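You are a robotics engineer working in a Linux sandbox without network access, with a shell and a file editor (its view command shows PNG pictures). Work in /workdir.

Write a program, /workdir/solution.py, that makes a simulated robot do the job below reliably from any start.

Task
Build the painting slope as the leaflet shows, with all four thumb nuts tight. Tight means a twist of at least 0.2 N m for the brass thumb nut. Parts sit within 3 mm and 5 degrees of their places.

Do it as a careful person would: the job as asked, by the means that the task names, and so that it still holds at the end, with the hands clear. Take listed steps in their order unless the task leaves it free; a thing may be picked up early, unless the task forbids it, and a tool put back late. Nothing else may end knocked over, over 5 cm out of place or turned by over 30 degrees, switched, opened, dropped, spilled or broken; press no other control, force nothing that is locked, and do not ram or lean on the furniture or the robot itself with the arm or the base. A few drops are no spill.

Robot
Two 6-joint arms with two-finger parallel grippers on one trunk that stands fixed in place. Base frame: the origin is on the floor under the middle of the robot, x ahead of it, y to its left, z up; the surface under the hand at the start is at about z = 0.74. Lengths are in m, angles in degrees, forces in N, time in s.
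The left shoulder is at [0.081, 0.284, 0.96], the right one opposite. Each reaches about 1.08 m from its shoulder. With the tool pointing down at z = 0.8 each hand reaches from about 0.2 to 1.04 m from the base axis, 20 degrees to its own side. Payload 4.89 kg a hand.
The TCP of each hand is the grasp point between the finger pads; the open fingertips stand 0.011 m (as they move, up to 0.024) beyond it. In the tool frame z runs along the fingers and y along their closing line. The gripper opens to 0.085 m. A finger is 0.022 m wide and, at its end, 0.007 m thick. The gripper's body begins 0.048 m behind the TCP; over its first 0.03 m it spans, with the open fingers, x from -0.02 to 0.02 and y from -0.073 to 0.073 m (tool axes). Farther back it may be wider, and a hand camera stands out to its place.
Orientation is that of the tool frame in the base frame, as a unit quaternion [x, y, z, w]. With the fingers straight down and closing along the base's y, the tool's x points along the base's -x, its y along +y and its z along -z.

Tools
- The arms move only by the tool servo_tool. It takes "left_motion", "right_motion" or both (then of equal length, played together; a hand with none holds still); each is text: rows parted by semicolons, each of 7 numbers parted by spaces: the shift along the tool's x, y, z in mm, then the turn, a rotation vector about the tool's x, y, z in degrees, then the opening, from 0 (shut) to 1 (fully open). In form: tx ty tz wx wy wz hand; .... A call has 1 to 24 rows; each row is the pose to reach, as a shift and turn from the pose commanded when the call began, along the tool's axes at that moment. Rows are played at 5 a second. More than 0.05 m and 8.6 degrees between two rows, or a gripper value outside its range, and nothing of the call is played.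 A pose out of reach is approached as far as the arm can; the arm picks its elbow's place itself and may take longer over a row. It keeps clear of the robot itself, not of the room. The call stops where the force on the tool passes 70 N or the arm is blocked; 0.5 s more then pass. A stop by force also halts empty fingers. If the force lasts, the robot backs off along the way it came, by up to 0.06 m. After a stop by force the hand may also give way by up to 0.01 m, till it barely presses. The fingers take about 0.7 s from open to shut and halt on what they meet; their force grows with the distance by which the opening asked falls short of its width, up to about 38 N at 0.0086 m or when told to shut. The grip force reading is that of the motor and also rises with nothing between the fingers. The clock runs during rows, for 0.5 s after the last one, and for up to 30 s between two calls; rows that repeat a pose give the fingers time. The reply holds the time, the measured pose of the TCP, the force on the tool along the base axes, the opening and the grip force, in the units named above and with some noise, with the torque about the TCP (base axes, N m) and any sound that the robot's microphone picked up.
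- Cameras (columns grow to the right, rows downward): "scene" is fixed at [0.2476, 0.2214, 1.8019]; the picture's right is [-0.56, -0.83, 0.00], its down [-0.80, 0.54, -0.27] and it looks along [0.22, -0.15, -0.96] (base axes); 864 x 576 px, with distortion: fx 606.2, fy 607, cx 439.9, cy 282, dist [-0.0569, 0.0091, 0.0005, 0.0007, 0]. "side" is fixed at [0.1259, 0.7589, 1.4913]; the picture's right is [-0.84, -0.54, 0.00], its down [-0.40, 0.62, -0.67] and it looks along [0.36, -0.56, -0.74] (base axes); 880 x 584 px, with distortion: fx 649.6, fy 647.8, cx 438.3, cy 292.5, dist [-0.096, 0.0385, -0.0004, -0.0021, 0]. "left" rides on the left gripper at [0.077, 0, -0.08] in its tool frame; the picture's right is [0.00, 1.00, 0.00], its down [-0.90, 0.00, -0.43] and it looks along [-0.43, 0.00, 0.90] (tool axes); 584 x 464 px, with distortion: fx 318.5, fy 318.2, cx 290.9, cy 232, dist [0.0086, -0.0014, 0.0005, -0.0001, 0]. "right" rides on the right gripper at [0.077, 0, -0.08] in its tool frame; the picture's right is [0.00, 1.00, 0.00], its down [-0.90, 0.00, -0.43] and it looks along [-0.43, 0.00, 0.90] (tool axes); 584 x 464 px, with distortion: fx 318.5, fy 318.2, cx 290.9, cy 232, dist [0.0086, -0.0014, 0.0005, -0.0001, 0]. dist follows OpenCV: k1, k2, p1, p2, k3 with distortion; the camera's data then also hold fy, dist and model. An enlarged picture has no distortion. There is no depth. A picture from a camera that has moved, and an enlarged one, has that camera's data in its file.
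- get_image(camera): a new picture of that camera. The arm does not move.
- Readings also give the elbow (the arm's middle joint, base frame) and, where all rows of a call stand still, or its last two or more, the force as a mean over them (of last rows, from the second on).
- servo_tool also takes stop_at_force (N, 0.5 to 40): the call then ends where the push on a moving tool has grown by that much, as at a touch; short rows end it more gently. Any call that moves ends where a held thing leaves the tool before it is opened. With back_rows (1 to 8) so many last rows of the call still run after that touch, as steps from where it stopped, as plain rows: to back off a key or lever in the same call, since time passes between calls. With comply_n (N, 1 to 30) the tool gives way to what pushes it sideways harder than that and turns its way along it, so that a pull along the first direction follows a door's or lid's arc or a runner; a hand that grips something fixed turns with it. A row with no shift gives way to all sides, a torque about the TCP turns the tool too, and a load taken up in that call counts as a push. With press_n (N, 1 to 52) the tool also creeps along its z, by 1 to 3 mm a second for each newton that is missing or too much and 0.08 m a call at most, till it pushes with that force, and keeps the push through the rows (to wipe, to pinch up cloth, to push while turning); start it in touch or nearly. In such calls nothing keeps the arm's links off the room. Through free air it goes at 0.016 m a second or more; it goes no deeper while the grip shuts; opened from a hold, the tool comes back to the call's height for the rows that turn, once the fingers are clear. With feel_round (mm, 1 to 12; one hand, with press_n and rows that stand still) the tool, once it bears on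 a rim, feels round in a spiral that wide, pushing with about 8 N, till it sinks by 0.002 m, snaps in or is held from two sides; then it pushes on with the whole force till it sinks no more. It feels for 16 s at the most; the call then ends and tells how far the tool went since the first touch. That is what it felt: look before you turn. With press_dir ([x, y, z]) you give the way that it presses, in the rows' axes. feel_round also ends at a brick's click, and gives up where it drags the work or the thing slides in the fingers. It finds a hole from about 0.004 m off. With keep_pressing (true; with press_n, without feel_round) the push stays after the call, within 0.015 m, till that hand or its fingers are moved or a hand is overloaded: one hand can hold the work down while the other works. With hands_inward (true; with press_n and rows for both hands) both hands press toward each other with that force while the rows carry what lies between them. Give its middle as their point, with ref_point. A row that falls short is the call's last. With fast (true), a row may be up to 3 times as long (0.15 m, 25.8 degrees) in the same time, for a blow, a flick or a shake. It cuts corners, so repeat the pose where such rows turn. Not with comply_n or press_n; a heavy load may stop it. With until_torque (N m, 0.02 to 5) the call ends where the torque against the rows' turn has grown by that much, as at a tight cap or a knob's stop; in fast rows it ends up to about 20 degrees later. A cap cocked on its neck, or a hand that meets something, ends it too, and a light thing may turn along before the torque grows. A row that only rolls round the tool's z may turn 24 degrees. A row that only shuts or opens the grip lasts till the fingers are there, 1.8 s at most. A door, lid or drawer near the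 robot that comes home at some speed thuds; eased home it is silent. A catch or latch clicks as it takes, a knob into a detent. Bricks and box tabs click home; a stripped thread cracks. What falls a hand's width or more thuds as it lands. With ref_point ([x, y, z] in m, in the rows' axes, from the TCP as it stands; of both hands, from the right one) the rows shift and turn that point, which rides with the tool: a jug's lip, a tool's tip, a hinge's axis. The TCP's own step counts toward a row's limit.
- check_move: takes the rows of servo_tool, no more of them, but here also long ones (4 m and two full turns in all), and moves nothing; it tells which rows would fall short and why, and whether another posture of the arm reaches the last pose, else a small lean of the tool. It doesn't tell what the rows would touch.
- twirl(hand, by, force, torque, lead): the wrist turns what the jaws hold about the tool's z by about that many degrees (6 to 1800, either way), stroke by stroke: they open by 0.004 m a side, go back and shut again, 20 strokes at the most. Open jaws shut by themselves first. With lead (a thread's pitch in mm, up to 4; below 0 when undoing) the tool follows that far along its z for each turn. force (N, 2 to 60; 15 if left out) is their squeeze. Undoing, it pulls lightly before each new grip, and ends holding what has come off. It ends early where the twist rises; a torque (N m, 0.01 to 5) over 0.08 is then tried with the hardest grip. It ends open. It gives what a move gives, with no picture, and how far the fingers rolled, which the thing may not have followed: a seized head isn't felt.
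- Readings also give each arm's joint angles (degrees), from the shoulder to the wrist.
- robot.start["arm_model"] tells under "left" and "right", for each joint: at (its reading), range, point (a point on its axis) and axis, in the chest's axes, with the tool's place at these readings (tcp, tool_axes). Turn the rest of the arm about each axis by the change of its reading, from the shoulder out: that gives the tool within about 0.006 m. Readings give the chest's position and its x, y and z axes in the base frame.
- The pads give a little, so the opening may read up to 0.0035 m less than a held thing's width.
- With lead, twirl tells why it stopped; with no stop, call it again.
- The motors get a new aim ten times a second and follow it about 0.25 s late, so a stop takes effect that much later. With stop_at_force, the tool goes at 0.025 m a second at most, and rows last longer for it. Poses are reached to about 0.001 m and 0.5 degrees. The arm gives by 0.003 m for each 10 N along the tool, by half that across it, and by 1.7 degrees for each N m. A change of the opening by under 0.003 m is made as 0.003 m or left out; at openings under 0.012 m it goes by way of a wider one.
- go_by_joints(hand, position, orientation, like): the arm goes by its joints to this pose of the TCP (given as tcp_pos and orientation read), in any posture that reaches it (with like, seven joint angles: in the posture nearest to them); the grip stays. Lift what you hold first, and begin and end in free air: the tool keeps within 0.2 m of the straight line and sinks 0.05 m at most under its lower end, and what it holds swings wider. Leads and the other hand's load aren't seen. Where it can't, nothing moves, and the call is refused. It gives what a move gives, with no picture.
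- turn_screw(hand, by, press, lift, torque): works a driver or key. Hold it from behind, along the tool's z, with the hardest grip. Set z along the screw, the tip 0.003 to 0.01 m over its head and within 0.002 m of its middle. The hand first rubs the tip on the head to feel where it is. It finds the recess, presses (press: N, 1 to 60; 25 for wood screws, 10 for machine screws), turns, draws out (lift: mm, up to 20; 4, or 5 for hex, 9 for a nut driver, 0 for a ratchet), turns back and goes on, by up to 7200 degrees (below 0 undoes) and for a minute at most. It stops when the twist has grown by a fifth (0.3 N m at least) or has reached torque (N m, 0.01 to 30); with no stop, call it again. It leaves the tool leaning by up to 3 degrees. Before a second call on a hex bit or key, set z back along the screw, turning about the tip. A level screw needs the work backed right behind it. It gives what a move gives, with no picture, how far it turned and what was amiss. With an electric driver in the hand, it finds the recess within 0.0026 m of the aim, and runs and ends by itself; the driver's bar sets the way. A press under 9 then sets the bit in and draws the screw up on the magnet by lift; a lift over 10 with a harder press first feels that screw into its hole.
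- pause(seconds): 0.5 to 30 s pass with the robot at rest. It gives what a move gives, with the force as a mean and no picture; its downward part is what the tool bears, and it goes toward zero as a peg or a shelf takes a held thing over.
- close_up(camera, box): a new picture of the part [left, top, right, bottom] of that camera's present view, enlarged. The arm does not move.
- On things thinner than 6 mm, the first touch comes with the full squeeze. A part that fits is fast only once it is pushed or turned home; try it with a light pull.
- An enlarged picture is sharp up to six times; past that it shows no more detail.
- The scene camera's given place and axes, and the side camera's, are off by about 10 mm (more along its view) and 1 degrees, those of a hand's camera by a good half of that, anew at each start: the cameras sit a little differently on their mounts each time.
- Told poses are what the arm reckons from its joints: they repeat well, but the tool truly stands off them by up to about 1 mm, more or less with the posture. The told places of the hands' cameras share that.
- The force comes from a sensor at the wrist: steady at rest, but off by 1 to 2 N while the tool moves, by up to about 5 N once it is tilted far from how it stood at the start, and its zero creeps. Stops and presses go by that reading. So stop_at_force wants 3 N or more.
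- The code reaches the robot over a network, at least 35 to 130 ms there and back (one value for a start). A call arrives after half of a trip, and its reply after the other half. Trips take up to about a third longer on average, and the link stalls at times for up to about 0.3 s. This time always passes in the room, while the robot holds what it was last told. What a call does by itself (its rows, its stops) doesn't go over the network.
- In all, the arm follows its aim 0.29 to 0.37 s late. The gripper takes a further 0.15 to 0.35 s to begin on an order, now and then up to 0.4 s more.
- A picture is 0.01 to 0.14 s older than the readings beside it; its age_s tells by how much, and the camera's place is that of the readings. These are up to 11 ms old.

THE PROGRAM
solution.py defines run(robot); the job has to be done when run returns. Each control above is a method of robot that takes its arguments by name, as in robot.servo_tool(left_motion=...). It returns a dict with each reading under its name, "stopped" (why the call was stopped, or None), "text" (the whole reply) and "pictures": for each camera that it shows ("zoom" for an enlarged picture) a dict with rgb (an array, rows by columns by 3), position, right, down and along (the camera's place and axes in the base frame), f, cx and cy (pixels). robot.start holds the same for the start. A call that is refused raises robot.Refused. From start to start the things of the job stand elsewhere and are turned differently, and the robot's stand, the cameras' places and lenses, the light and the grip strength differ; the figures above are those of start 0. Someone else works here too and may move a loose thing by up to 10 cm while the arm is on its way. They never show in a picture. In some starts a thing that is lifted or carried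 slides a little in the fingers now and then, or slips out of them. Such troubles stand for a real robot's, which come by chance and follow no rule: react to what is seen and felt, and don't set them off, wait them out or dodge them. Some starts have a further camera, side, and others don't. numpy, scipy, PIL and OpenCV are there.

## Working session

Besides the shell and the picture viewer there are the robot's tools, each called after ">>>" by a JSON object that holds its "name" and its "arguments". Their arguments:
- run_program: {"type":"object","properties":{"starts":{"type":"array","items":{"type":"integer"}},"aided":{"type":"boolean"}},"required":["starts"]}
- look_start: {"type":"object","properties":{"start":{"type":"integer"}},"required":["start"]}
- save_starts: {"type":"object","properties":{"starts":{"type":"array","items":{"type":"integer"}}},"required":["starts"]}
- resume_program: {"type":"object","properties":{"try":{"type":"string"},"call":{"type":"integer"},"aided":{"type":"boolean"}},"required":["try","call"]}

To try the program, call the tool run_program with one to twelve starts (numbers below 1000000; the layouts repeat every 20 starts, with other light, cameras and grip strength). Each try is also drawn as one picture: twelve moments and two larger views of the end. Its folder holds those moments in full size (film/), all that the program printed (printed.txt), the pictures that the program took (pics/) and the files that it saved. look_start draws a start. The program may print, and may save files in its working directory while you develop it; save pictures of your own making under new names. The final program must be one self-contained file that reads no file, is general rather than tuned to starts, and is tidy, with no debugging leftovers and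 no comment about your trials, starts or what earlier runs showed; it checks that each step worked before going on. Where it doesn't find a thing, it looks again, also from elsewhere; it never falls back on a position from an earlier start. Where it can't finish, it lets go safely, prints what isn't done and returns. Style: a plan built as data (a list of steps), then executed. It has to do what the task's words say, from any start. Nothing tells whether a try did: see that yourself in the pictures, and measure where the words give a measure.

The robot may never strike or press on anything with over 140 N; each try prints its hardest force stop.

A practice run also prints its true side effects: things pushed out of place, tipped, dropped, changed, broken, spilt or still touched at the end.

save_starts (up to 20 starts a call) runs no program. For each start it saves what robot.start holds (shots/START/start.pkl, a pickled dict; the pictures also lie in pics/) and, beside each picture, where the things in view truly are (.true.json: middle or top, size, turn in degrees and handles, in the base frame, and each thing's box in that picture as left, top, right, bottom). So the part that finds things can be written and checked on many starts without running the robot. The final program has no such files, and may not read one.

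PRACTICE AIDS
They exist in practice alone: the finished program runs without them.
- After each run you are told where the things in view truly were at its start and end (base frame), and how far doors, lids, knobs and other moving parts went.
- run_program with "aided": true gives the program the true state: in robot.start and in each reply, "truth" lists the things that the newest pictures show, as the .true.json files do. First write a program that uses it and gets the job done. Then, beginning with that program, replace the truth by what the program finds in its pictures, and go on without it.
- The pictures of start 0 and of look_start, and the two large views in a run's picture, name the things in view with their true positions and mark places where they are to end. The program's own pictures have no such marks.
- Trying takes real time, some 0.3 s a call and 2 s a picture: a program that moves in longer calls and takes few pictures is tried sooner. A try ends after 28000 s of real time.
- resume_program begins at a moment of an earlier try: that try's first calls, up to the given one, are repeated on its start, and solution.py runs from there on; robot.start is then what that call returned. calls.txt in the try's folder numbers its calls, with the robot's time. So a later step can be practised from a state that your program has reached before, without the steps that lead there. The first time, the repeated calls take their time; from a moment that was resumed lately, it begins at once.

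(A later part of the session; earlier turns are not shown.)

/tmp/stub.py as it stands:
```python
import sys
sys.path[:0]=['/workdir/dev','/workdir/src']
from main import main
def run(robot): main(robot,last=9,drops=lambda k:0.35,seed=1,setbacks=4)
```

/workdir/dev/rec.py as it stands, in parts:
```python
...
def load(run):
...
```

```bash
cd /workdir; sed -n 331,640p src/f_build.py
```

```text
    def fetch(self, step):
        """Returns a hand that holds the step's part so that it can be set in."""
        for _ in range(8):
            thing, grasp = self.choose(step)
            hand = grasp.hand if grasp else self.hands[int(thing.middle[1] > 0)]
            views = self.inspect(hand, thing)
            if thing.shape is not step.shape and not self.scene.in_the_way(thing, step):
                thing.doubted += 1
                continue
            grasp = self.best_grasp(thing, step)
            if not grasp:
                self.push_free(thing, step)
                continue
            note("grasp", grasp.hand.side, grasp.cost, grasp.hold.final, grasp.opening, to_twist(grasp.hold.tool @ DOWN), yaw_of(thing.pose @ grasp.hold.tool), tilt(thing.pose @ grasp.hold.tool))  # build: drop
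            self.pick_up(grasp, thing, views if grasp.hand is hand else self.inspect(grasp.hand, thing))
            hand = grasp.hand
            if thing.shape is step.shape and not any(self.scene.in_the_way(other, step) for other in self.scene.loose):
                if grasp.hold.final and self.best_seat(hand, step, hand.load.pose):
                    return hand
                if thing.shape in (CHEEK, TIE, LEDGE) and self.hand_over(hand, step):
                    hand = self.other(hand)
                    if self.best_seat(hand, step, hand.load.pose):
                        return hand
            self.lay_down(hand)
        raise Setback(f"no {step.shape.name} could be taken the right way")

    # ------------------------------------------------------------ changing the hold

    def hand_over(self, giver, step):
        """Passes a long part that was taken from its side to the other hand, which takes its top."""
        taker, given, options = self.other(giver), inv(giver.load.pose), []
        for hold in holds(step.shape):
            room = abs(hold.tool[0, 3] - given[0, 3])
            ending = (hold.final and room > 47 and 55 < angle(hold.tool[:3, 2], given[:3, 2]) < 115
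                      and self.best_seat(taker, step, inv(hold.tool)))
            for turn, height in itertools.product(range(0, 360, 20), (840, 880, 920)) if ending else ():
                upright = inv(frame(X, -(hold.tool[:3, 2] + given[:3, 2]) * (0, 1, 1)))
                part = shift(*self.scene.mat.pose[:2, 3] - (50, 0), height) @ spin(Z, turn) @ upright
                tools = {giver: part @ given, taker: part @ hold.tool}
                if (all(hand.reaches(tool, 10) and hand.reaches(tool @ shift(z=-80), 10) and tool[1, 2] * hand.sign < -0.4
                        for hand, tool in tools.items()) and self.passable(giver, tools[giver])
                        and self.scene.clear([gripper(tools[taker], 40)], 15)):
                    options.append((hold.cost + ending[0] + sum(abs(yaw_of(tool)) for tool in tools.values())
                                    + height + 10 * max(75 - room, 0), tools[giver], hold))
        if not options:
            return False
        _, tool, hold = min(options, key=lambda option: option[0])
        self.travel(giver, tool)
        self.check_load(giver)
        fingers, part = self.movers(giver, giver.pose)
        self.take(Grasp(0, taker, hold, hold.width + 14), part, [], [fingers, part])
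        giver.grip(giver.gap + 16)
        giver.load = None
        giver.fly(giver.aim @ shift(z=-80))
        self.park(giver)
        self.check_load(taker)
        return True

    def lay_down(self, hand, rise=25):
        """Lowers the load from that height on a free place of the mat, as nearly upright as the hold allows."""
        shape, scene = hand.load.shape, self.scene
        held = max((hand.load.pose @ turn for turn in symmetries(shape)), key=lambda held: -held[2, 2])
        if shape is NUT:
            held = held @ spin(Z, heading(inv(held)[:3, 2]) + 90)
        back = -inv(held)[:3, 2]
        roll = np.degrees(np.arctan2(back[1], back[2]))
        options = []
        for swing, turn in itertools.product((50, 35), range(0, 360, 45)):
            lying = spin(Z, turn) @ spin(X, np.sign(roll) * max(abs(roll) - swing, 0))
            low = min(Thing(shape, lying).surface[:, 2].min(), gripper(lying @ inv(held), hand.gap + 8).surface[:, 2].min())
            drop = Thing(shape, lying).surface[:, 2].min() - low
            for x, y in itertools.product(range(-150, 151, 15), range(-360, 361, 15)):
                part = shift(*apply(scene.mat.pose, (x, y, 0))[:2], TABLE + 10.5 - low) @ lying
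                tool = part @ inv(held)
                cost = abs(yaw_of(tool)) + norm(part[:2, 3] - (500, 50)) / 2 + 40 * drop + 2 * (50 - swing)
                options.append((cost, part, tool))
        options.sort(key=lambda option: option[0])
        for margin, (_, part, tool) in itertools.product((25, 12), options):
            movers = Thing(shape, part), gripper(tool, hand.gap + 12)
            if (hand.reaches(tool, 10) and (ground(scene.mat, movers[0].surface, -12) > TABLE).all()
                    and scene.clear(movers[:1], margin) and scene.clear(movers[1:], margin / 2)
                    and not any(scene.cluttered(mover, 10) for mover in movers)):
                self.travel(hand, shift(z=rise) @ tool)
                if hand.go(tool, stop_at_force=4):
                    hand.fly(shift(z=1.5) @ hand.aim)
                self.release(hand)
                scene.loose.append(Thing(shape, shift(z=TABLE + 9 - movers[0].surface[:, 2].min()) @ part))
                note("laid", scene.loose[-1].middle, roll, tilt(tool))  # build: drop
                return
        raise Setback(f"there is no free place for the {shape.name}")

    # ------------------------------------------------------------ setting in

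    def line_up(self, hand, seat, height, spread):
        """Measures load and work in one picture; returns the twist from above the seat to the load."""
        view, work = self.check_load(hand), self.scene.work
        carried = Thing(hand.load.shape, hand.pose @ hand.load.pose)
        found = fit(work.shape, work.pose, [view], spread, [carried, *self.scene.things(work)])
        note("work", found.score, found.marks, to_twist(inv(work.pose) @ found.pose))  # build: drop
        if found.score < 0.45:
            raise Setback("the base is no longer where it was seen")
        work.pose = found.pose
        off = to_twist(inv(work.pose @ seat @ shift(z=height)) @ carried.pose)
        note("off", off)  # build: drop
        return off

    def lower(self, hand, step, path):
        """Lowers the load, feeling a cheek or nut in if it bears on a rim; returns whether it went in."""
        def misfit_now():
            if hand.gap < 4:
                raise Setback(f"the {step.shape.name} has slipped out")
            note("down", self.scene.misfit(step, hand.pose @ hand.load.pose), hand.force)  # build: drop
            return self.scene.misfit(step, hand.pose @ hand.load.pose)

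        hand.go(*path, step=5, stop_at_force=7 if step.shape is NUT else 8)
        if step.shape in (CHEEK, NUT) and step.guided < misfit_now()[2] < step.entry + 4:
            down = inv(hand.aim)[:3, :3] @ -self.scene.seat(step)[:3, 2]
            hand.play([hand.aim] * 2, press_n=9, feel_round=3, press_dir=down.round(4).tolist())
        if step.shape is not NUT:
            self.measure_load(hand, hand.look())       # if only one end went in, it has swung in the fingers
        off = misfit_now()
        return off[2] < step.guided and abs(off[4]) < 3

    def set_in(self, hand, step):
        """Lines the load up over its seat and lowers it, a little aside each time that it does not go in."""
        def tool(height, nudge=(0, 0)):
            target = self.scene.work.pose @ seat @ shift(*nudge, height) @ inv(hand.load.pose)
            if tilt(target) > 40:
                raise Setback(f"the {step.shape.name} has swung round in the fingers")
            return target

        seat, hover = step.seat @ self.best_seat(hand, step, hand.load.pose)[1], step.entry + 5
        self.travel(hand, tool(hover + 20))
        self.line_up(hand, seat, hover + 20, (3, 3, 1.5, 0.3, 0.3, 0.7))
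        for nudge in NUDGES:
            for again in range(3):
                hand.feel(*[tool(hover + 4) @ spin(X + Y + Z, 1)] * bool(again), tool(hover))
                off = self.line_up(hand, seat, hover, (1, 1, 0.5, 0.1, 0.1, 0.3))
                if norm(off[:2]) < 0.8 and (step.shape is NUT or abs(off[5]) < 0.25) and norm(off[3:5]) < 2:
                    break
            if self.lower(hand, step, [tool(hover - 2, nudge), tool(step.lowest, nudge)]):
                return
            hand.fly(*self.way_off(hand, step))
        raise Setback(f"the {step.shape.name} does not go in")

    def tighten(self, hand, step):
        """Turns the nut down its stud till the twist has risen; returns whether it did."""
        held = inv(next(final_holds(NUT)).tool)
        for torque in NUT_TORQUES:
            off = self.scene.misfit(step, hand.pose @ held)
            if not hand.load or norm(off[:2]) > 3 or off[3] > 4:
                ending = self.best_seat(hand, step, held)
                if not ending:
                    raise Setback(f"the {hand.side} hand does not reach the nut")
                tool = self.scene.seat(step) @ ending[1] @ shift(z=2.5) @ inv(held)
                hand.grip(38)
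                hand.load = None
                if apart(hand.aim, tool)[0] > 20:
                    self.travel(hand, tool @ shift(z=-30))
                    hand.feel(tool)
                else:
                    hand.fly(tool)
            reply = hand.read(self.robot.twirl(hand=hand.side, by=1800, force=20, torque=torque, lead=1))
            hand.lose_aim()
            hand.load, reason = None, reply["stopped"] or ""
            note("twirl", reply["stopped"], to_twist(inv(self.scene.seat(step)) @ hand.pose @ DOWN), hand.gap)  # build: drop
            tight = "rose to the torque" in reason or any(
                float(twist) >= min(NUT_TORQUES) for twist in re.findall(r"about ([\d.]+) N m", reason))
            if tight:
                break
        self.release(hand)
        return tight

    def measure_seated(self, hand, step):
        """The part at the step's seat as it truly stands, now among the loose ones; None if it is not there."""
        scene, work = self.scene, self.scene.work
        expected = Thing(step.shape, scene.seat(step))
        views = self.look_closely(hand, expected)
        others = [thing for thing in scene.loose if not scene.at_seat(step, thing)]
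        work.pose = fit(work.shape, work.pose, views, (2, 2, 1, 0.3, 0.3, 0.7), [expected, *others]).pose
        found = scene.fit_seated(step, views)
        note("seated", found.score, found.marks, scene.misfit(step, found.pose))  # build: drop
        part = Thing(step.shape, found.pose)
        scene.loose = others + [part] * bool(found.score > 0.55)
        return part if part in scene.loose else None

    def press_home(self, hand, step, part):
        """Pushes a part that hangs on its pegs, studs or slots down with the shut fingertips."""
        lean = self.scene.misfit(step, part.pose)[4]
        place = NOTCH_X if step.shape is CHEEK else -50 * np.sign(lean) * (abs(lean) > 0.5)
        top = cheek_height(place) + 8 if step.shape is CHEEK else step.shape.corners[:, 2].max()
        tools = [self.scene.seat(step) @ shift(place, 0, top + fingertip(0) - 1) @ spin(Z, flip) @ DOWN for flip in (0, 180)]
        tool = min(tools, key=lambda tool: abs(yaw_of(tool)))
        hand.opening = 0.0
        self.travel(hand, tool @ shift(z=-step.entry - 15))
        hand.go(tool, step=5, stop_at_force=12)
        hand.fly(hand.aim @ shift(z=-30))

    def finish(self, hand, step):
        """Makes the part at the step's seat fast and checks it there."""
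        if step.shape is NUT:
            if not self.tighten(hand, step):
                raise Setback("the nut does not get tight")
        elif hand.load:
            self.release(hand)
        part = self.measure_seated(hand, step)
        if part and step.shape is not NUT and self.scene.at_seat(step, part) and not self.scene.is_home(step, part):
            self.press_home(hand, step, part)
            part = self.measure_seated(hand, step)
        if not part:
            raise Setback("the part is not seen in its place")
        if self.scene.is_home(step, part):
            self.scene.loose.remove(part)
            self.scene.set_done([*self.scene.done, step])

    def do(self, step):
        """Does a step; a part that is at its seat already is only taken off again if it will not go home."""
        if any(self.scene.at_seat(step, thing) for thing in self.scene.loose):
            held = inv(next(final_holds(step.shape)).tool)
            hand = min(self.hands, key=lambda hand: (self.best_seat(hand, step, held) or [np.inf])[0])
            self.use(hand)
            self.finish(hand, step)
        if step not in self.scene.done and not any(
                step.shape is NUT and self.scene.at_seat(step, thing) for thing in self.scene.loose):
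            hand = self.fetch(step)
            self.set_in(hand, step)
            self.finish(hand, step)
        if step not in self.scene.done:
            raise Setback("the part is not right in its place")
        for hand in self.hands:
            hand.mishaps = 0

    # ------------------------------------------------------------ setbacks

    def free_hands(self):
        """Lays down what a hand still holds and lifts both hands clear."""
        for hand in self.hands:
            hand.rest()
            if hand.gap < 4 or self.other(hand).load:
                hand.load = None
        for hand in sorted(self.hands, key=lambda hand: bool(hand.load)):
            if hand.load:
                hand.go(shift(z=30) @ hand.aim, stop_at_force=6)
                self.use(hand)
                rise = 25 if self.measure_load(hand, hand.look()) else 150     # it may hang far down
                if hand.gap > 4:
                    hand.feel(shift(z=rise - 20) @ hand.aim)
                    self.lay_down(hand, rise)
            if hand.load or hand.pose[2, 3] < 950:
                self.release(hand, 60)

    def leave(self):
        """Lets go of everything, on whatever is below if need be, and takes both hands away."""
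        with contextlib.suppress(Setback, self.robot.Refused):
            self.free_hands()
        for hand in self.hands:
            with contextlib.suppress(Setback, self.robot.Refused):
                if hand.load:
                    hand.go(shift(z=TABLE - hand.aim[2, 3]) @ hand.aim, stop_at_force=4)
                    self.release(hand, 80)
                self.park(hand)


MOST_SETBACKS = 9                # in a row
MOST_TURNS = 120                 # of steps and surveys in all


def build(builder):
    """Does the steps in their order; it surveys the table first, after each setback, and at the end."""
    setbacks, surveyed = 0, False
    surveyed = builder.calibrated and not builder.lost  # build: drop
    for _ in range(MOST_TURNS):
        steps = builder.scene.to_do()
        if surveyed and not steps or setbacks > MOST_SETBACKS:
            break
        checkpoint(builder, steps, not surveyed)  # build: drop
        try:
            if surveyed:
                builder.do(steps[0])
                print(f"{steps[0].name}: in place")
                setbacks, surveyed = 0, len(steps) > 1
            else:
                builder.free_hands()
                builder.survey()
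                surveyed = True
        except (Setback, builder.robot.Refused) as setback:
            print(f"{steps[0].name if steps else 'last check'}: {setback}")
            builder.working.mishaps += 1
            setbacks, surveyed = setbacks + 1, False


def run(robot):
    builder = Builder(robot)
    build(builder)
    builder.leave()
    undone = [step.name for step in builder.scene.to_do()]
    print("Not done: " + ", ".join(undone) if undone else "The painting slope is built.")
def checkpoint(*a): pass  # build: drop
```

```bash
cd /workdir; cat dev/main.py dev/stub.py dev/build.py dev/tr.py dev/show.py; ls runs | tail -20; ls runs/022_start117 | head -30
```

```text
# dev driver: checkpoints between steps, resume, deliberate drops
import sys,os,pickle,json,traceback,io,time,shutil,re
os.environ['OMP_NUM_THREADS']=os.environ['OPENBLAS_NUM_THREADS']='1'
sys.path[:0]=['/workdir/dev','/workdir/src']
import f_build as B
import numpy as np
from rec import Rec
import cv2; cv2.setNumThreads(1)
SH={k:getattr(B,k) for k in('BASE','CHEEK','TIE','SLAT','RAIL','LEDGE','NUT','MAT','LEAFLET')}
SH.update({s.name+'#':s for s in B.PLAN}); ID={id(v):k for k,v in SH.items()}
class Pk(pickle.Pickler):
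    def persistent_id(s,o):
        if isinstance(o,Rec): return 'robot'
        return ID.get(id(o))
def loadck(f,robot=None):
    class U(pickle.Unpickler):
        def persistent_load(s,p): return robot if p=='robot' else SH[p]
    return U(open(f,'rb')).load()
class Stop(BaseException): pass
def dropper(prob,seed):
    """opens the fingers somewhere on the way to the seat, once a step, with the chance prob(step index)"""
    rng=np.random.default_rng(seed); seen=set(); set_in=B.Builder.set_in; travel=B.Builder.travel; armed=[0]
    def s_in(b,hand,step):
        k=B.PLAN.index(step); armed[0]=k not in seen and rng.random()<prob(k); seen.add(k); return set_in(b,hand,step)
    def trav(b,hand,target,more=()):
        if armed[0] and hand.load:
            armed[0]=0; poses=[hand.aim]
            for t in (*b.route(hand,target,more),target): poses+=B.between(poses[-1],t,10,4)
            n=rng.integers(2,len(poses)+1); hand.play(poses[1:n],stop_at_force=6)
            print('DROP',hand.load.shape.name,'%d/%d'%(n,len(poses)),(hand.pose@hand.load.pose)[:3,3],'call',b.robot.n)
            hand.grip(hand.gap+10); hand.play([hand.aim]*2); hand.grip(0); raise B.Setback('dropped')
        return travel(b,hand,target,more)
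    B.Builder.set_in=s_in; B.Builder.travel=trav
def main(robot,resume=None,last=99,hook=None,drops=None,seed=0,setbacks=None,quick=False):
    real=sys.stdout; sys.stdout=open('out.txt','w',buffering=1)
    robot=Rec(robot); t0=time.time(); start=int(re.findall(r'start(\d+)',os.getcwd())[-1])
    if drops: dropper(drops,[seed,start])
    if setbacks: B.MOST_SETBACKS=setbacks
    if resume:
        b,lost,n0=loadck('/workdir/runs/'+resume,robot); robot.n=n0
    else: b=B.Builder(robot)
    b.lost=bool(resume) and lost
    def checkpoint(b,steps,lost):
        step=steps[0] if steps else B.PLAN[-1]; k=B.PLAN.index(step)
        Pk(open('ck%d.pkl'%robot.n,'wb')).dump((b,lost,robot.n))
        print('==',k,step.name,'call',robot.n,'lost' if lost else '','real %.0f cpu %.0f'%(time.time()-t0,time.process_time())); robot.name=step.name
        if k>last: raise Stop
        if hook: hook(b,step,lost)
    B.checkpoint=checkpoint
    try:
        B.build(b); b.leave(); print('UNDONE',[s.name for s in b.scene.to_do()][:1])
    except Stop: pass
    except Exception: traceback.print_exc(file=sys.stdout)
    sys.stdout.flush(); sys.stdout=real
import sys; sys.path[:0]=['/workdir/dev','/workdir/src']
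from main import main
def run(robot): main(robot,setbacks=4)
# joins src/*.py into one file, without the lines marked for dropping
import glob,re,sys
out=''
for f in sorted(glob.glob('/workdir/src/[a-z]_*.py')):
    t=''.join(l for l in open(f) if '# build: drop' not in l)
    out+=('\n\n' if out else '')+t.strip('\n')+'\n'
out=re.sub(r'\n{4,}','\n\n\n',out)
open(sys.argv[1] if len(sys.argv)>1 else '/workdir/solution.py','w').write(out)
compile(out,'solution.py','exec')
print(len(out.split('\n')),'lines; long:',[(i+1,len(l)) for i,l in enumerate(out.split('\n')) if len(l)>120])
# usage: tr.py run from to [name filter]: truth changes
import sys,pickle
run='/workdir/runs/'+sys.argv[1]; a,b=int(sys.argv[2]),int(sys.argv[3]); flt=sys.argv[4] if len(sys.argv)>4 else ''
log=pickle.load(open(run+'/log.pkl','rb')); seen=set()
for q in log:
    if a<=q['n']<=b and q['truth']:
        for t in q['truth']:
            if flt in t['name']:
                k=(t['name'],tuple(t.get('centre',())),t.get('yaw'))
                if k not in seen: seen.add(k); print(q['n'],q['file'],{x:y for x,y in t.items() if 'box' not in x})
# show.py run scale cols n1 n2 ... : pictures by call number
import sys,subprocess; sys.path[:0]=['/workdir/dev']
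from rec import load
run='/workdir/runs/'+sys.argv[1]; L=load(run)
fs=[run+'/'+min(L,key=lambda q:abs(q['n']-int(n)))['file'] for n in sys.argv[4:]]
subprocess.run(['python','/workdir/dev/mont.py','/workdir/pics/o.png',sys.argv[3],sys.argv[2],*fs])
017_start6
018_start13
019_start13
020_start13
021_start103
021_start104
021_start105
021_start106
021_start108
021_start109
021_start110
021_start15
022_start100
022_start101
022_start111
022_start112
022_start114
022_start116
022_start117
022_start119
calls.log
calls.txt
ck0.pkl
ck106.pkl
ck122.pkl
ck160.pkl
ck198.pkl
ck222.pkl
ck248.pkl
ck265.pkl
ck303.pkl
ck327.pkl
ck351.pkl
ck367.pkl
ck404.pkl
ck445.pkl
ck462.pkl
ck500.pkl
ck504.pkl
ck539.pkl
ck544.pkl
ck55.pkl
ck580.pkl
ck587.pkl
ck624.pkl
ck628.pkl
ck663.pkl
ck667.pkl
ck702.pkl
ck81.pkl
```

```bash
cd /workdir; cat dev/sumr.py; python dev/sumr.py 022 | grep -E "start(114|117|101|116)"
```

```text
# summary of runs: sumr.py 013
import sys,glob,re
for d in sorted(glob.glob('/workdir/runs/%s*'%sys.argv[1]),key=lambda d:int(d.split('start')[-1])):
    try: L=open(d+'/out.txt').read().split('\n')
    except OSError: continue
    out=[]; call=0
    for l in L:
        if l.startswith('=='): call=re.findall(r'call (\d+)',l)[0]; last=l
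        elif re.match(r'(last check|cheek \d|tie bar|slat \d|thin rail|thick ledge|thumb nut \d): ',l):
            n,m=l.split(': ',1)
            if m=='in place': out.append('+')
            else: out.append('[%s@%s %s]'%(n.replace('thumb ',''),call,re.sub(r'stopped in row.*?: |; the commanded.*|the ','',m)))
        elif l.startswith(('UNDONE','Traceback')) or 'Error' in l: out.append(l)
        elif l.startswith('laid'): out.append('L')
    print(d.split('/')[-1],''.join(out),'|',last[3:])
022_start101 +[cheek 2@79 dropped]+++[slat 2@208 slat is no longer where it was seen]++[slat 4@301 dropped]+L[slat 5@382 dropped]L+++[nut 1@554 dropped]+[nut 2@638 dropped][nut 2@694 nut is not where it was seen]LLLLLLLL[nut 2@733 no nut could be taken right way]LLLL+[nut 3@995 left arm was stopped: out of reach][nut 3@1015 left arm has no free way][nut 3@1019 left arm has no free way][nut 3@1023 left arm has no free way][nut 3@1025 left arm has no free way][nut 3@1027 left arm has no free way][nut 3@1029 left arm has no free way]UNDONE ['thumb nut 3'] | 12 thumb nut 3 call 1029 lost real 3330 cpu 395
022_start114 [cheek 1@54 dropped][cheek 1@109 cheek did not come up]++[tie bar@213 dropped]+[slat 1@310 dropped][slat 1@368 fingers missed slat]+[slat 2@439 dropped]+[slat 3@520 dropped]+[slat 4@599 dropped]+[slat 5@683 fingers missed slat][slat 5@730 slat is not where it was seen][slat 5@773 slat is not where it was seen][slat 5@814 slat is not where it was seen][slat 5@853 slat is not where it was seen][slat 5@898 slat is not where it was seen][slat 5@941 slat is not where it was seen]UNDONE ['slat 5'] | 7 slat 5 call 941  real 2214 cpu 317
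022_start116 [cheek 1@52 dropped]++++[slat 2@207 dropped]++[slat 4@317 slat is no longer where it was seen]+[slat 5@385 dropped]++[thick ledge@491 dropped]+[nut 1@578 dropped]++L[nut 3@696 dropped]LL+L[nut 4@829 nut is not where it was seen]L[nut 4@887 nut is not where it was seen]LLLLLLLL[nut 4@942 no nut could be taken right way]LLLLLLLL[nut 4@1107 no nut could be taken right way][nut 4@1272 dropped]L[nut 4@1328 nut is not where it was seen]LLLLL+UNDONE [] | 13 thumb nut 4 call 1502 lost real 4653 cpu 569
022_start117 ++[tie bar@106 dropped]+++[slat 3@248 dropped]++[slat 5@351 dropped]L+[thin rail@445 dropped][thin rail@500 thin rail is not where it was seen][thin rail@539 thin rail is not where it was seen][thin rail@580 thin rail is not where it was seen][thin rail@624 thin rail is not where it was seen][thin rail@663 thin rail is not where it was seen][thin rail@702 thin rail is not where it was seen]UNDONE ['thin rail'] | 8 thin rail call 702  real 1791 cpu 234
```

```bash
cd /workdir; awk '/^== 11 thumb nut 2/{p=1} p' runs/022_start101/out.txt | grep -v "stays" | cut -c1-170 | head -220
```

```text
== 11 thumb nut 2 call 638  real 1856 cpu 181
inspected left nut 0.87 [ 618.14 -231.91  757.01] [-0.44 -0.52  1.49] 3.04
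grasp left 488.64 True 38 [ 0.    0.   20.03  0.    0.    0.  ] 0.0 3.04
again 0.84 0.85 [ 0.07  0.04  0.13 -0.35  0.02 -0.  ]
gap 25.4 26 [ 0.77 -0.05  1.46]
held 0.96 0.98 [ 0.33 -0.18  0.14  1.77 -0.84  0.  ] 25.4 64
DROP nut 73/78 [734.5  178.16 851.9 ] call 653
thumb nut 2: dropped
== 11 thumb nut 2 call 656 lost real 1916 cpu 188
work found 0.82 [-0.34 -0.13 -0.08  0.08  0.05 -0.  ]
  loose nut [ 737.59 -251.23  757.61] 1.36 0.02
  loose nut [ 737.91 -244.81  745.58] 6.61 -112.17
  loose nut [739.13 170.56 806.02] 5.96 -0.03
== 11 thumb nut 2 call 694  real 2004 cpu 210
inspected left nut 0.52 [740.26 170.62 802.79] [ 1.13  0.06 -3.23] 37.59
thumb nut 2: the nut is not where it was seen
== 11 thumb nut 2 call 698 lost real 2028 cpu 218
work found 0.84 [-0.18 -0.22 -0.13 -0.07  0.22 -0.01]
  loose nut [ 737.73 -250.94  756.08] 1.05 0.03
  loose nut [ 988.36 -305.48  752.52] 99.73 179.18
  loose nut [ 440.36 -259.32  749.28] 92.59 93.33
== 11 thumb nut 2 call 733  real 2113 cpu 238
inspected right nut 0.8 [ 737.79 -251.1   755.89] [ 0.06 -0.17 -0.19] 3.55
grasp right 616.92 True 38 [ 0.    0.   20.03  0.    0.    0.  ] 0.0 3.55
again 0.81 0.77 [-0.01 -0.12  0.01  1.09 -0.43  0.  ]
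gap 25.4 26 [-0.51 -0.51 -0.4 ]
held 0.98 1.0 [ 0.34 -0.03  0.02  2.07  0.65 -0.  ] 25.4 65
laid [504.37  52.54 756.  ] 2.12 2.12
inspected right nut 0.8 [503.88  52.24 755.37] [-0.49 -0.3  -0.63] 1.21
grasp right 596.99 True 38 [ 0.    0.   20.03  0.    0.    0.  ] 0.0 1.21
again 0.73 0.77 [ 0.14  0.12  0.16 -0.22 -1.61  0.  ]
gap 26.1 26 [-0.31 -0.21 -0.66]
held 0.98 1.0 [ 0.25 -0.03 -0.08  0.77  2.19 -0.  ] 26.1 68
laid [504.37  52.54 756.  ] 2.35 2.35
inspected right nut 0.8 [503.79  52.35 755.68] [-0.58 -0.19 -0.32] 2.09
grasp right 613.7 True 38 [ 0.    0.   20.03  0.    0.   15.  ] 15.0 2.09
again 0.82 0.84 [ 0.08 -0.01  0.07  0.06  0.22  0.  ]
gap 26.1 26 [-0.55 -0.2  -0.56]
held 0.98 1.0 [ 0.15  0.08  0.13 -0.64 -0.54 -0.  ] 26.1 67
laid [504.37  52.54 756.  ] 0.95 0.95
inspected right nut 0.81 [504.26  52.47 755.56] [-0.1  -0.06 -0.44] 1.37
grasp right 612.35 True 38 [  0.     0.    20.03   0.     0.   -15.  ] -15.0 1.37
again 0.82 0.83 [-0.02 -0.05  0.2   0.47  0.04  0.  ]
gap 26.1 26 [-0.41 -0.35 -0.6 ]
held 0.99 1.0 [ 0.19 -0.06  0.16 -0.94  0.47 -0.  ] 26.1 67
laid [504.37  52.54 756.  ] 1.12 1.12
inspected right nut 0.81 [504.51  52.73 755.4 ] [ 0.14  0.19 -0.6 ] 2.16
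grasp right 629.19 True 38 [  0.     0.    20.03   0.     0.   -30.  ] -30.0 2.16
again 0.79 0.75 [-0.03 -0.19  0.25 -2.26 -0.32 -0.  ]
gap 25.7 26 [-0.36 -0.36 -0.38]
held 0.99 1.0 [ 0.46 -0.31 -0.07  3.59  1.76 -0.  ] 25.7 65
laid [504.37  52.54 756.  ] 3.97 3.97
inspected right nut 0.81 [503.71  52.14 755.86] [-0.65 -0.4  -0.14] 1.21
grasp right 626.94 True 38 [ 0.    0.   20.03  0.    0.   30.  ] 30.0 1.21
again 0.81 0.91 [ 0.23 -0.01  0.07 -0.84  1.15  0.  ]
gap 26.1 26 [-0.57 -0.23 -0.58]
held 0.95 1.0 [ 0.49  0.24 -0.19  0.46 -1.19 -0.  ] 26.1 65
laid [504.37  52.54 756.  ] 1.16 1.16
inspected right nut 0.79 [503.66  52.89 756.17] [-0.71  0.36  0.17] 1.69
grasp right 643.1 True 38 [  0.     0.    20.03   0.     0.   -45.  ] -45.0 1.69
again 0.84 0.9 [ 0.13 -0.07  0.01  1.42  1.15  0.  ]
gap 26.1 26 [-0.31 -0.4  -0.41]
held 0.96 1.0 [ 0.24 -0.27 -0.33  0.82 -0.83  0.  ] 26.1 68
laid [504.37  52.54 756.  ] 1.17 1.17
inspected right nut 0.81 [504.37  52.59 755.79] [ 0.    0.06 -0.21] 1.96
grasp right 643.68 True 38 [ 0.    0.   20.03  0.    0.   45.  ] 45.0 1.96
again 0.84 0.89 [0.04 0.1  0.09 0.08 0.29 0.  ]
gap 25.7 26 [-0.58 -0.21 -0.83]
held 0.98 1.0 [ 0.2   0.21 -0.26 -0.62 -1.25  0.  ] 25.7 66
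laid [504.37  52.54 756.  ] 1.39 1.39
thumb nut 2: no nut could be taken the right way
== 11 thumb nut 2 call 861 lost real 2510 cpu 301
work found 0.81 [ 0.43  0.1   0.71  0.13  0.04 -0.06]
  loose nut [504.69  52.08 756.72] 2.78 -179.97
  loose nut [ 445.54 -257.87  752.84] 106.67 -54.28
  loose nut [738.85 173.38 808.75] 72.64 6.17
== 11 thumb nut 2 call 898  real 2591 cpu 323
inspected right nut 0.63 [737.14 173.06 807.84] [-1.71 -0.32 -0.91] 65.19
grasp right 1652.98 False 38 [ -4.04  15.07  17.02 -19.61 -25.55 -73.18] -63.27 35.75
again 0.73 0.82 [ 0.38 -0.36 -0.04  0.07 -0.27  0.  ]
gap 26.1 26 [ 0.51  0.31 -1.4 ]
held 0.92 0.99 [ 0.19 -0.59  0.03  0.5  -1.45  0.  ] 26.1 81
laid [474.92   7.23 756.  ] 30.06 30.06
inspected right nut 0.84 [475.21   6.85 756.17] [ 0.29 -0.38  0.17] 1.7
grasp right 582.15 True 38 [  0.     0.    20.03  -0.    -0.   -90.  ] 0.0 1.7
again 0.84 0.82 [-0.07  0.04  0.05  0.15  0.81  0.  ]
gap 25.7 26 [-0.32  0.39 -0.58]
held 0.99 0.99 [-0.01 -0.2  -0.18  0.1  -0.85  0.  ] 25.7 65
laid [474.92   7.23 756.  ] 0.94 0.94
inspected right nut 0.83 [475.12   6.88 756.47] [ 0.2  -0.35  0.47] 2.84
grasp right 599.37 True 38 [ 0.    0.   20.03  0.    0.   15.  ] 15.0 2.84
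again 0.83 0.84 [-0.06  0.09 -0.   -0.53  0.4  -0.  ]
gap 25.4 26 [-0.21  0.26 -0.67]
held 0.99 1.0 [ 0.43  0.13 -0.52 -1.11 -0.86  0.  ] 25.4 64
laid [474.92   7.23 756.  ] 1.45 1.45
inspected right nut 0.83 [475.23   7.4  755.78] [ 0.31  0.17 -0.22] 1.59
grasp right 597.07 True 38 [  0.     0.    20.03   0.     0.   -15.  ] -15.0 1.59
again 0.83 0.82 [-0.   -0.1   0.14  0.29 -0.26 -0.  ]
gap 25.4 26 [-0.3   0.35 -0.67]
held 0.98 0.98 [ 0.38 -0.13  0.09 -0.04  0.53  0.  ] 25.4 65
laid [473.51  97.22 756.  ] 0.87 0.87
inspected left nut 0.9 [473.62  96.31 755.9 ] [ 0.11 -0.91 -0.1 ] 2.66
grasp left 588.34 True 38 [  0.     0.    20.03  -0.    -0.   -90.  ] -0.0 2.66
again 0.86 0.82 [ 0.   -0.    0.13 -0.17  0.7  -0.  ]
gap 26.1 26 [ 0.8  -0.32  1.58]
held 0.99 0.99 [-0.21  0.17  1.01 -0.63 -0.16 -0.  ] 26.1 65
held 0.99 1.0 [-0.   -0.2  -0.3  -0.16 -0.25 -0.  ] 26.1 65
work 0.79 0.75 [-0.09 -0.29  0.44  0.22 -0.18  0.01]
off [-0.77 -0.73  0.26 -0.28 -0.2  -0.12]
held 0.99 1.0 [-0.01  0.1   0.1   0.11 -0.04 -0.  ] 26.1 65
work 0.8 0.71 [-0.31 -0.36  0.05  0.   -0.02  0.01]
off [-0.02 -0.03  0.83  0.22  0.01 -0.12]
down [ 0.4  -0.06  6.02  0.26  0.    0.  ] [ 2.34 -1.29  2.61]
down [ 0.4  -0.06  6.02  0.26  0.    0.  ] [ 2.34 -1.29  2.61]
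twirl None [ -0.21   1.16  22.13  -0.     0.04 -89.52] 38.6
twirl the twist at the wrist rose to the torque asked for [ 0.16  0.71 20.63 -0.46 -0.15 -7.15] 38.2
seated 0.8 0.97 [ 0.32 -0.12  0.46  0.35  0.    0.  ]
thumb nut 2: in place
== 12 thumb nut 3 call 995  real 3178 cpu 384
inspected left nut 0.87 [503.98  52.05 756.3 ] [-0.7  -0.02 -0.42] 2.08
grasp left 458.6 True 38 [  0.     0.    20.03   0.     0.   -60.  ] -60.0 2.08
again 0.88 0.89 [-0.11  0.12 -0.05  1.11  0.06 -0.  ]
gap 25.7 26 [0.67 0.28 1.62]
held 0.99 1.0 [-0.27  0.06  0.48 -0.04 -0.87 -0.  ] 25.7 66
held 0.98 1.0 [-0.03  0.01 -0.03  0.5  -0.12  0.  ] 25.7 66
work 0.87 0.91 [ 0.05  0.14  0.11 -0.08 -0.08  0.04]
off [ 0.36  0.68 -0.14  0.75 -0.02 -0.09]
held 0.98 1.0 [-0.02 -0.03 -0.06 -0.06  0.43  0.  ] 25.7 66
work 0.86 0.86 [ 0.39  0.11  0.06  0.07 -0.03 -0.05]
off [ 0.37  0.06  0.22  0.29  0.57 -0.04]
down [-0.02  0.28  5.48  0.13  0.    0.  ] [-0.15 -1.31  2.32]
down [-0.02  0.28  5.48  0.13  0.    0.  ] [-0.15 -1.31  2.32]
twirl None [  -0.69   -0.06   24.89    1.4    -0.57 -109.3 ] 38.2
thumb nut 3: the left arm was stopped: out of reach
== 12 thumb nut 3 call 1015 lost real 3320 cpu 395
thumb nut 3: the left arm has no free way
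== 12 thumb nut 3 call 1019 lost real 3323 cpu 395
thumb nut 3: the left arm has no free way
== 12 thumb nut 3 call 1023 lost real 3327 cpu 395
thumb nut 3: the left arm has no free way
== 12 thumb nut 3 call 1025 lost real 3328 cpu 395
thumb nut 3: the left arm has no free way
== 12 thumb nut 3 call 1027 lost real 3329 cpu 395
thumb nut 3: the left arm has no free way
== 12 thumb nut 3 call 1029 lost real 3330 cpu 395
thumb nut 3: the left arm has no free way
UNDONE ['thumb nut 3']
```

```bash
cd /workdir; grep -nE "^(100[5-9]|101[0-9]|102[0-9])\b" runs/022_start101/calls.log | cut -c1-420
```

```text
1005:1005 3206s(2.3) servo_tool ['left'] {} p[504.9, 51.3, 778.7] F[0.8, 0.3, 1.8] T[-0.07, 0.05, 0.0] g25.7/28N 
1006:1006 3209s(2.7) servo_tool ['left'] {'stop_at_force': 4.5} p[505.6, 51.1, 802.9] F[0.5, -0.9, 0.2] T[0.14, 0.01, 0.0] g25.7/28N 
1007:1007 3210s(0.8) get_image [] {'camera': 'left'} 
1008:1008 3219s(8.7) servo_tool ['left'] {'stop_at_force': np.float64(4.254118268953524)} p[645.5, -7.8, 898.9] F[0.3, -0.2, 0.6] T[0.03, 0.0, 0.0] g25.7/28N 
1009:1009 3220s(1.2) get_image [] {'camera': 'left'} 
1010:1010 3222s(1.7) servo_tool ['left'] {'stop_at_force': np.float64(4.043808626724126)} p[645.9, -7.8, 879.7] F[-0.1, 0.7, 1.4] T[-0.08, -0.06, 0.02] g25.7/28N 
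1011:1011 3222s(0.8) get_image [] {'camera': 'left'} 
1012:1012 3226s(3.6) servo_tool ['left'] {'stop_at_force': 7} p[646.2, -8.4, 867.0] F[-0.4, -1.5, 3.0] T[0.04, -0.02, 0.01] g25.7/28N 
1013:1013 3318s(92.2) twirl ['left'] {'hand': 'left', 'by': 1800, 'force': 20, 'torque': 0.27, 'lead': 1} p[645.8, -8.5, 865.9] F[1.4, 0.3, 1.2] T[-0.03, 0.18, -0.01] g38.2/0N fingers rolled: 1130.0 | strokes: 7
1014:1014 3319s(0.6) servo_tool ['left'] {} p[645.9, -8.5, 865.9] F[1.6, 0.4, 1.2] T[-0.03, 0.2, -0.02] g38.2/0N 
1015:1015 3320s(0.8) servo_tool ['left'] {} p[644.6, -10.9, 865.4] F[0.1, -0.1, 1.6] T[0.0, -0.01, -0.01] g38.2/0N left hand out of reach, approached as far as the arm can: row 4 (row 4: joint 6 at its end (1 is at the shoulder); short by 0.002 m and 8.0 degrees)
1016:1016 3320s(0.5) pause [] {'seconds': 0.5} 
1017:1017 3321s(0.4) pause [] {'seconds': 0.5} 
1018:1018 3321s(0.6) servo_tool ['left'] {} p[644.6, -10.9, 865.5] F[0.1, -0.2, 1.9] T[0.01, -0.01, 0.0] g46.4/0N 
1019:1019 3323s(1.9) servo_tool ['left'] {'stop_at_force': 6} p[644.4, -9.9, 925.7] F[0.6, -0.4, 0.5] T[0.08, 0.05, 0.0] g46.4/0N 
1020:1020 3324s(0.4) pause [] {'seconds': 0.5} 
1021:1021 3324s(0.4) pause [] {'seconds': 0.5} 
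1022:1022 3325s(0.7) servo_tool ['left'] {} p[644.4, -9.9, 925.6] F[0.6, -0.2, 0.7] T[0.07, 0.05, -0.01] g54.2/0N 
1023:1023 3327s(1.7) servo_tool ['left'] {'stop_at_force': 6} p[643.8, -8.5, 985.4] F[0.7, 0.0, 0.8] T[0.01, 0.08, -0.01] g54.2/0N 
1024:1024 3327s(0.4) pause [] {'seconds': 0.5} 
1025:1025 3328s(0.4) pause [] {'seconds': 0.5} 
1026:1026 3328s(0.4) pause [] {'seconds': 0.5} 
1027:1027 3329s(0.4) pause [] {'seconds': 0.5} 
1028:1028 3329s(0.4) pause [] {'seconds': 0.5} 
1029:1029 3330s(0.5) pause [] {'seconds': 0.5} 
```

```bash
cd /workdir; cat dev/rec.py; tail -5 runs/022_start101/calls.txt | cut -c1-300; ls runs/022_start101 | grep -v ck
```

```text
# recording wrapper: keeps every picture with the gap, logs calls
import pickle, time, numpy as np
class Rec:
    def __init__(s,robot):
        s.robot=robot; s.start=robot.start; s.Refused=robot.Refused; s.last=robot.start; s.n=0; s.log=[]; s.name=''; s.truth=robot.start.get('truth'); s.f=open('calls.log','w'); s.t0=time.time()
    def __getattr__(s,k):
        fn=getattr(s.robot,k)
        def call(**kw):
            t=time.time(); r=fn(**kw); s.n+=1
            if 'left_tcp_pos' in r: s.last=r
            if r.get('truth'): s.truth=r['truth']
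            for c,p in r['pictures'].items():
                cam=kw.get('camera'); q={a:b for a,b in p.items() if a!='rgb'}
                q.update(n=s.n,cam=cam,name=s.name,file='pics/%03d_%s.png'%(s.n,c),gap=s.last.get(str(cam)+'_finger_gap',0)*1000,truth=r.get('truth'))
                s.log.append(q); s.save()
            o={a:b for a,b in kw.items() if 'motion' not in a}
            side=[a[:-7] for a in kw if 'motion' in a] or ([kw['hand']] if 'hand' in kw else [])
            msg='%d %.0fs(%.1f) %s %s %s'%(s.n,time.time()-s.t0,time.time()-t,k,side,o)
            for h in side:
                if h+'_tcp_pos' in r: msg+=' p%s F%s T%s g%.1f/%.0fN'%(np.round(np.array(r[h+'_tcp_pos'])*1000,1).tolist(),r[h+'_ft_force'],r[h+'_torque'],r[h+'_finger_gap']*1000,r[h+'_finger_force'])
            if r.get('stopped'): msg+=' STOP '+str(r['stopped'])
            extra=[l for l in r['text'].split('\n') if not l.startswith(('left_','right_','chest','time_s','stopped')) and 'joints allow' not in l and k not in('get_image','close_up')]
            s.f.write(msg+' '+' | '.join(extra)+'\n'); s.f.flush()
            return r
        return call
    def save(s): pickle.dump(s.log,open('log.pkl','wb'))
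def load(run):
    from PIL import Image
    log=pickle.load(open(run+'/log.pkl','rb'))
    import glob,os
    fs=sorted((f for f in glob.glob(run+'/pics/*.png') if not os.path.basename(f).startswith('000_')),key=lambda f:int(os.path.basename(f).split('_')[0]))
    for q,f in zip(log,fs): q['file']='pics/'+os.path.basename(f)
    class P(dict):
        def __missing__(d,k):
            if k=='rgb': return np.array(Image.open(run+'/'+d['file']).convert('RGB'))
            raise KeyError(k)
    return [P(q) for q in log]
1029 2744.1 s pause
1030 2745.3 s pause
1031 2746.3 s pause
1032 2747.5 s pause
1033 2748.5 s pause
calls.log
calls.txt
film
film.png
log.pkl
out.txt
pics
printed.txt
solution.py
```

```bash
cd /workdir; cat runs/02[12]_*/calls.log | grep twirl | sed -E 's/.*twirl (\[[^]]*\]).*torque.: ([0-9.]+).*g([0-9.]+)\/[0-9]+N/\1 \2 \3/' | cut -c1-200 | sort | uniq -c | sort -k1,1nr | head -50; python - <<'E'
import pickle
s=pickle.load(open('/workdir/shots/0/start.pkl','rb'))
for j in s['arm_model']['left']['joints'] if 'joints' in s['arm_model']['left'] else s['arm_model']['left']: print(j)
print(s['arm_model']['left'].keys() if hasattr(s['arm_model']['left'],'keys') else '')
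E
```

```text
     10 ['right'] 0.27 38.4 fingers rolled: 1070.0 | strokes: 7
      9 ['right'] 0.27 38.4 fingers rolled: 1060.0 | strokes: 7
      6 ['right'] 0.27 38.4 fingers rolled: 1080.0 | strokes: 7
      6 ['right'] 0.27 38.9 fingers rolled: 1060.0 | strokes: 7
      5 ['right'] 0.27 38.4 STOP the twist at the wrist rose to the torque asked for fingers rolled: 38.0 | strokes: 2
      5 ['right'] 0.27 38.8 fingers rolled: 1070.0 | strokes: 7
      5 ['right'] 0.27 38.9 fingers rolled: 1070.0 | strokes: 7
      4 ['right'] 0.27 38.7 fingers rolled: 1070.0 | strokes: 7
      4 ['right'] 0.27 38.7 fingers rolled: 1080.0 | strokes: 7
      3 ['left'] 0.27 38.4 fingers rolled: 1110.0 | strokes: 7
      3 ['right'] 0.27 38.3 fingers rolled: 1070.0 | strokes: 7
      3 ['right'] 0.27 38.4 fingers rolled: 1050.0 | strokes: 7
      2 ['left'] 0.27 38.5 STOP the twist at the wrist rose to the torque asked for fingers rolled: 1055.0 | strokes: 8
      2 ['right'] 0.27 38.4 STOP the twist at the wrist rose to the torque asked for fingers rolled: 7.0 | strokes: 2
      2 ['right'] 0.27 38.5 fingers rolled: 1060.0 | strokes: 7
      2 ['right'] 0.27 38.5 fingers rolled: 1070.0 | strokes: 7
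      2 ['right'] 0.27 38.7 fingers rolled: 1060.0 | strokes: 7
      2 ['right'] 0.27 38.9 fingers rolled: 1050.0 | strokes: 7
      2 ['right'] 0.27 39.5 STOP the twist at the wrist rose to the torque asked for fingers rolled: 28.0 | strokes: 2
      2 ['right'] 0.27 39.7 STOP the twist at the wrist rose to the torque asked for fingers rolled: 39.0 | strokes: 2
      2 ['right'] 0.27 39.7 fingers rolled: 1060.0 | strokes: 7
      1 ['left'] 0.27 38.2 STOP the twist at the wrist rose to the torque asked for fingers rolled: 1053.0 | strokes: 8
      1 ['left'] 0.27 38.2 fingers rolled: 1130.0 | strokes: 7
      1 ['left'] 0.27 38.3 STOP the twist at the wrist rose to the torque asked for fingers rolled: 1042.0 | strokes: 8
      1 ['left'] 0.27 38.3 STOP the twist at the wrist rose to the torque asked for fingers rolled: 1052.0 | strokes: 8
      1 ['left'] 0.27 38.3 fingers rolled: 1110.0 | strokes: 7
      1 ['left'] 0.27 38.4 STOP the twist at the wrist rose to the torque asked for fingers rolled: 0.0 | strokes: 2
      1 ['left'] 0.27 38.4 STOP the twist at the wrist rose to the torque asked for fingers rolled: 1045.0 | strokes: 8
      1 ['left'] 0.27 38.4 fingers rolled: 1100.0 | strokes: 7
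      1 ['left'] 0.27 38.4 fingers rolled: 1120.0 | strokes: 7
      1 ['left'] 0.27 38.4 fingers rolled: 1130.0 | strokes: 7
      1 ['left'] 0.27 38.5 fingers rolled: 1110.0 | strokes: 7
      1 ['left'] 0.27 38.5 fingers rolled: 1120.0 | strokes: 7
      1 ['left'] 0.27 38.6 STOP the twist at the wrist rose to the torque asked for fingers rolled: 1053.0 | strokes: 8
      1 ['left'] 0.27 38.6 fingers rolled: 1110.0 | strokes: 7
      1 ['left'] 0.27 38.7 STOP the twist at the wrist rose to the torque asked for fingers rolled: 1080.0 | strokes: 8
      1 ['left'] 0.27 38.7 fingers rolled: 1100.0 | strokes: 7
      1 ['left'] 0.27 38.8 fingers rolled: 1100.0 | strokes: 7
      1 ['left'] 0.27 38.8 fingers rolled: 1110.0 | strokes: 7
      1 ['left'] 0.27 38.9 STOP the twist at the wrist rose to the torque asked for fingers rolled: 1045.0 | strokes: 8
      1 ['left'] 0.27 38.9 fingers rolled: 1100.0 | strokes: 7
      1 ['left'] 0.27 38.9 fingers rolled: 1110.0 | strokes: 7
      1 ['left'] 0.27 39.0 fingers rolled: 1110.0 | strokes: 7
      1 ['left'] 0.27 39.1 STOP the twist at the wrist rose to the torque asked for fingers rolled: 1052.0 | strokes: 8
      1 ['left'] 0.27 39.1 STOP the twist at the wrist rose to the torque asked for fingers rolled: 1053.0 | strokes: 8
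      1 ['left'] 0.27 39.2 STOP the twist at the wrist rose to the torque asked for fingers rolled: 1052.0 | strokes: 8
      1 ['left'] 0.27 39.3 STOP the twist at the wrist rose to the torque asked for fingers rolled: 1050.0 | strokes: 8
      1 ['left'] 0.27 39.5 STOP the twist at the wrist rose to the torque asked for fingers rolled: 1045.0 | strokes: 8
      1 ['left'] 0.27 39.5 fingers rolled: 1110.0 | strokes: 7
      1 ['left'] 0.27 39.6 STOP the twist at the wrist rose to the torque asked for fingers rolled: 1045.0 | strokes: 8
at
range
point
axis
slides
tcp
tool_axes
dict_keys(['at', 'range', 'point', 'axis', 'slides', 'tcp', 'tool_axes'])
```

```bash
cd /workdir; python - <<'E'
import pickle
s=pickle.load(open('/workdir/shots/0/start.pkl','rb'))
for k,v in s['arm_model']['left'].items(): print(k,v)
print([k for k in s if k!='pictures'])
E
cat runs/02[12]_*/out.txt | grep "^twirl" | sed -E 's/twirl (None|the twist at the wrist rose to the torque asked for)/\1/' | cut -c1-140 | awk '{print}' | grep None | head -70 | awk '{printf "%s  ", $(NF-1)} END {print ""}'
```

```text
at [-8.97, 8.33, 0.0, 94.23, 102.59, 89.92, -9.03]
range [[-170.0, 170.0], [-95.0, 112.0], [0.0, 0.0], [2.0, 164.0], [-66.0, 273.0], [-170.0, 170.0], [-175.0, 175.0]]
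point [[0.06, 0.42, 0.0], [0.0815, 0.2837, 0.0], [0.0815, 0.2837, 0.0], [0.1219, 0.4227, 0.4205], [0.4998, 0.4823, 0.3353], [0.5196, 0.3569, 0.3353], [0.6185, 0.3724, 0.2354]]
axis [[0.0, 0.0, -1.0], [-0.1559, 0.9878, 0.0], [0.0, 0.0, 0.0], [-0.1559, 0.9878, 0.0], [0.1559, -0.9878, 0.0], [0.9878, 0.1559, 0.0007], [-0.0009, 0.0013, 1.0]]
slides [False, False, False, False, False, False, False]
tcp [0.6186, 0.3722, 0.0933]
tool_axes [[-1.0, 0.0011, -0.0009], [0.0011, 1.0, -0.0013], [0.0009, -0.0013, -1.0]]
['stopped', 'text', 'time_s', 'left_tcp_pos', 'left_orientation', 'left_ft_force', 'left_torque', 'left_finger_gap', 'left_finger_force', 'left_joint angles', 'left_elbow', 'right_tcp_pos', 'right_orientation', 'right_ft_force', 'right_torque', 'right_finger_gap', 'right_finger_force', 'right_joint angles', 'right_elbow', 'chest position', 'chest axes', 'arm_model']
-29.54]  ]  -40.33]  -40.49]  -49.75]  -50.01]  -49.08]  -50.11]  -135.17]  -135.03]  -115.17]  -115.28]  -135.22]  -135.37]  -125.08]  -124.93]  -123.54]  -124.56]  -164.86]  -125.12]  -124.86]  ]  ]  -24.76]  -35.05]  -34.95]  ]  -44.96]  -94.58]  -115.04]  -124.65]  -165.59]  -124.75]  ]  -154.62]  -114.26]  -114.93]  -165.17]  -125.12]  -124.67]  ]  ]  -125.33]  -125.09]  -165.22]  -134.79]  ]  -164.91]  -124.93]  -124.26]  -115.08]  -114.98]  -125.54]  -134.83]  ]  -114.71]  -114.47]  -114.67]  -105.02]  -104.45]  -124.54]  -124.55]  -115.82]  -114.75]  -89.71]  -89.52]  ]  ]  ]  -124.69]  
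```

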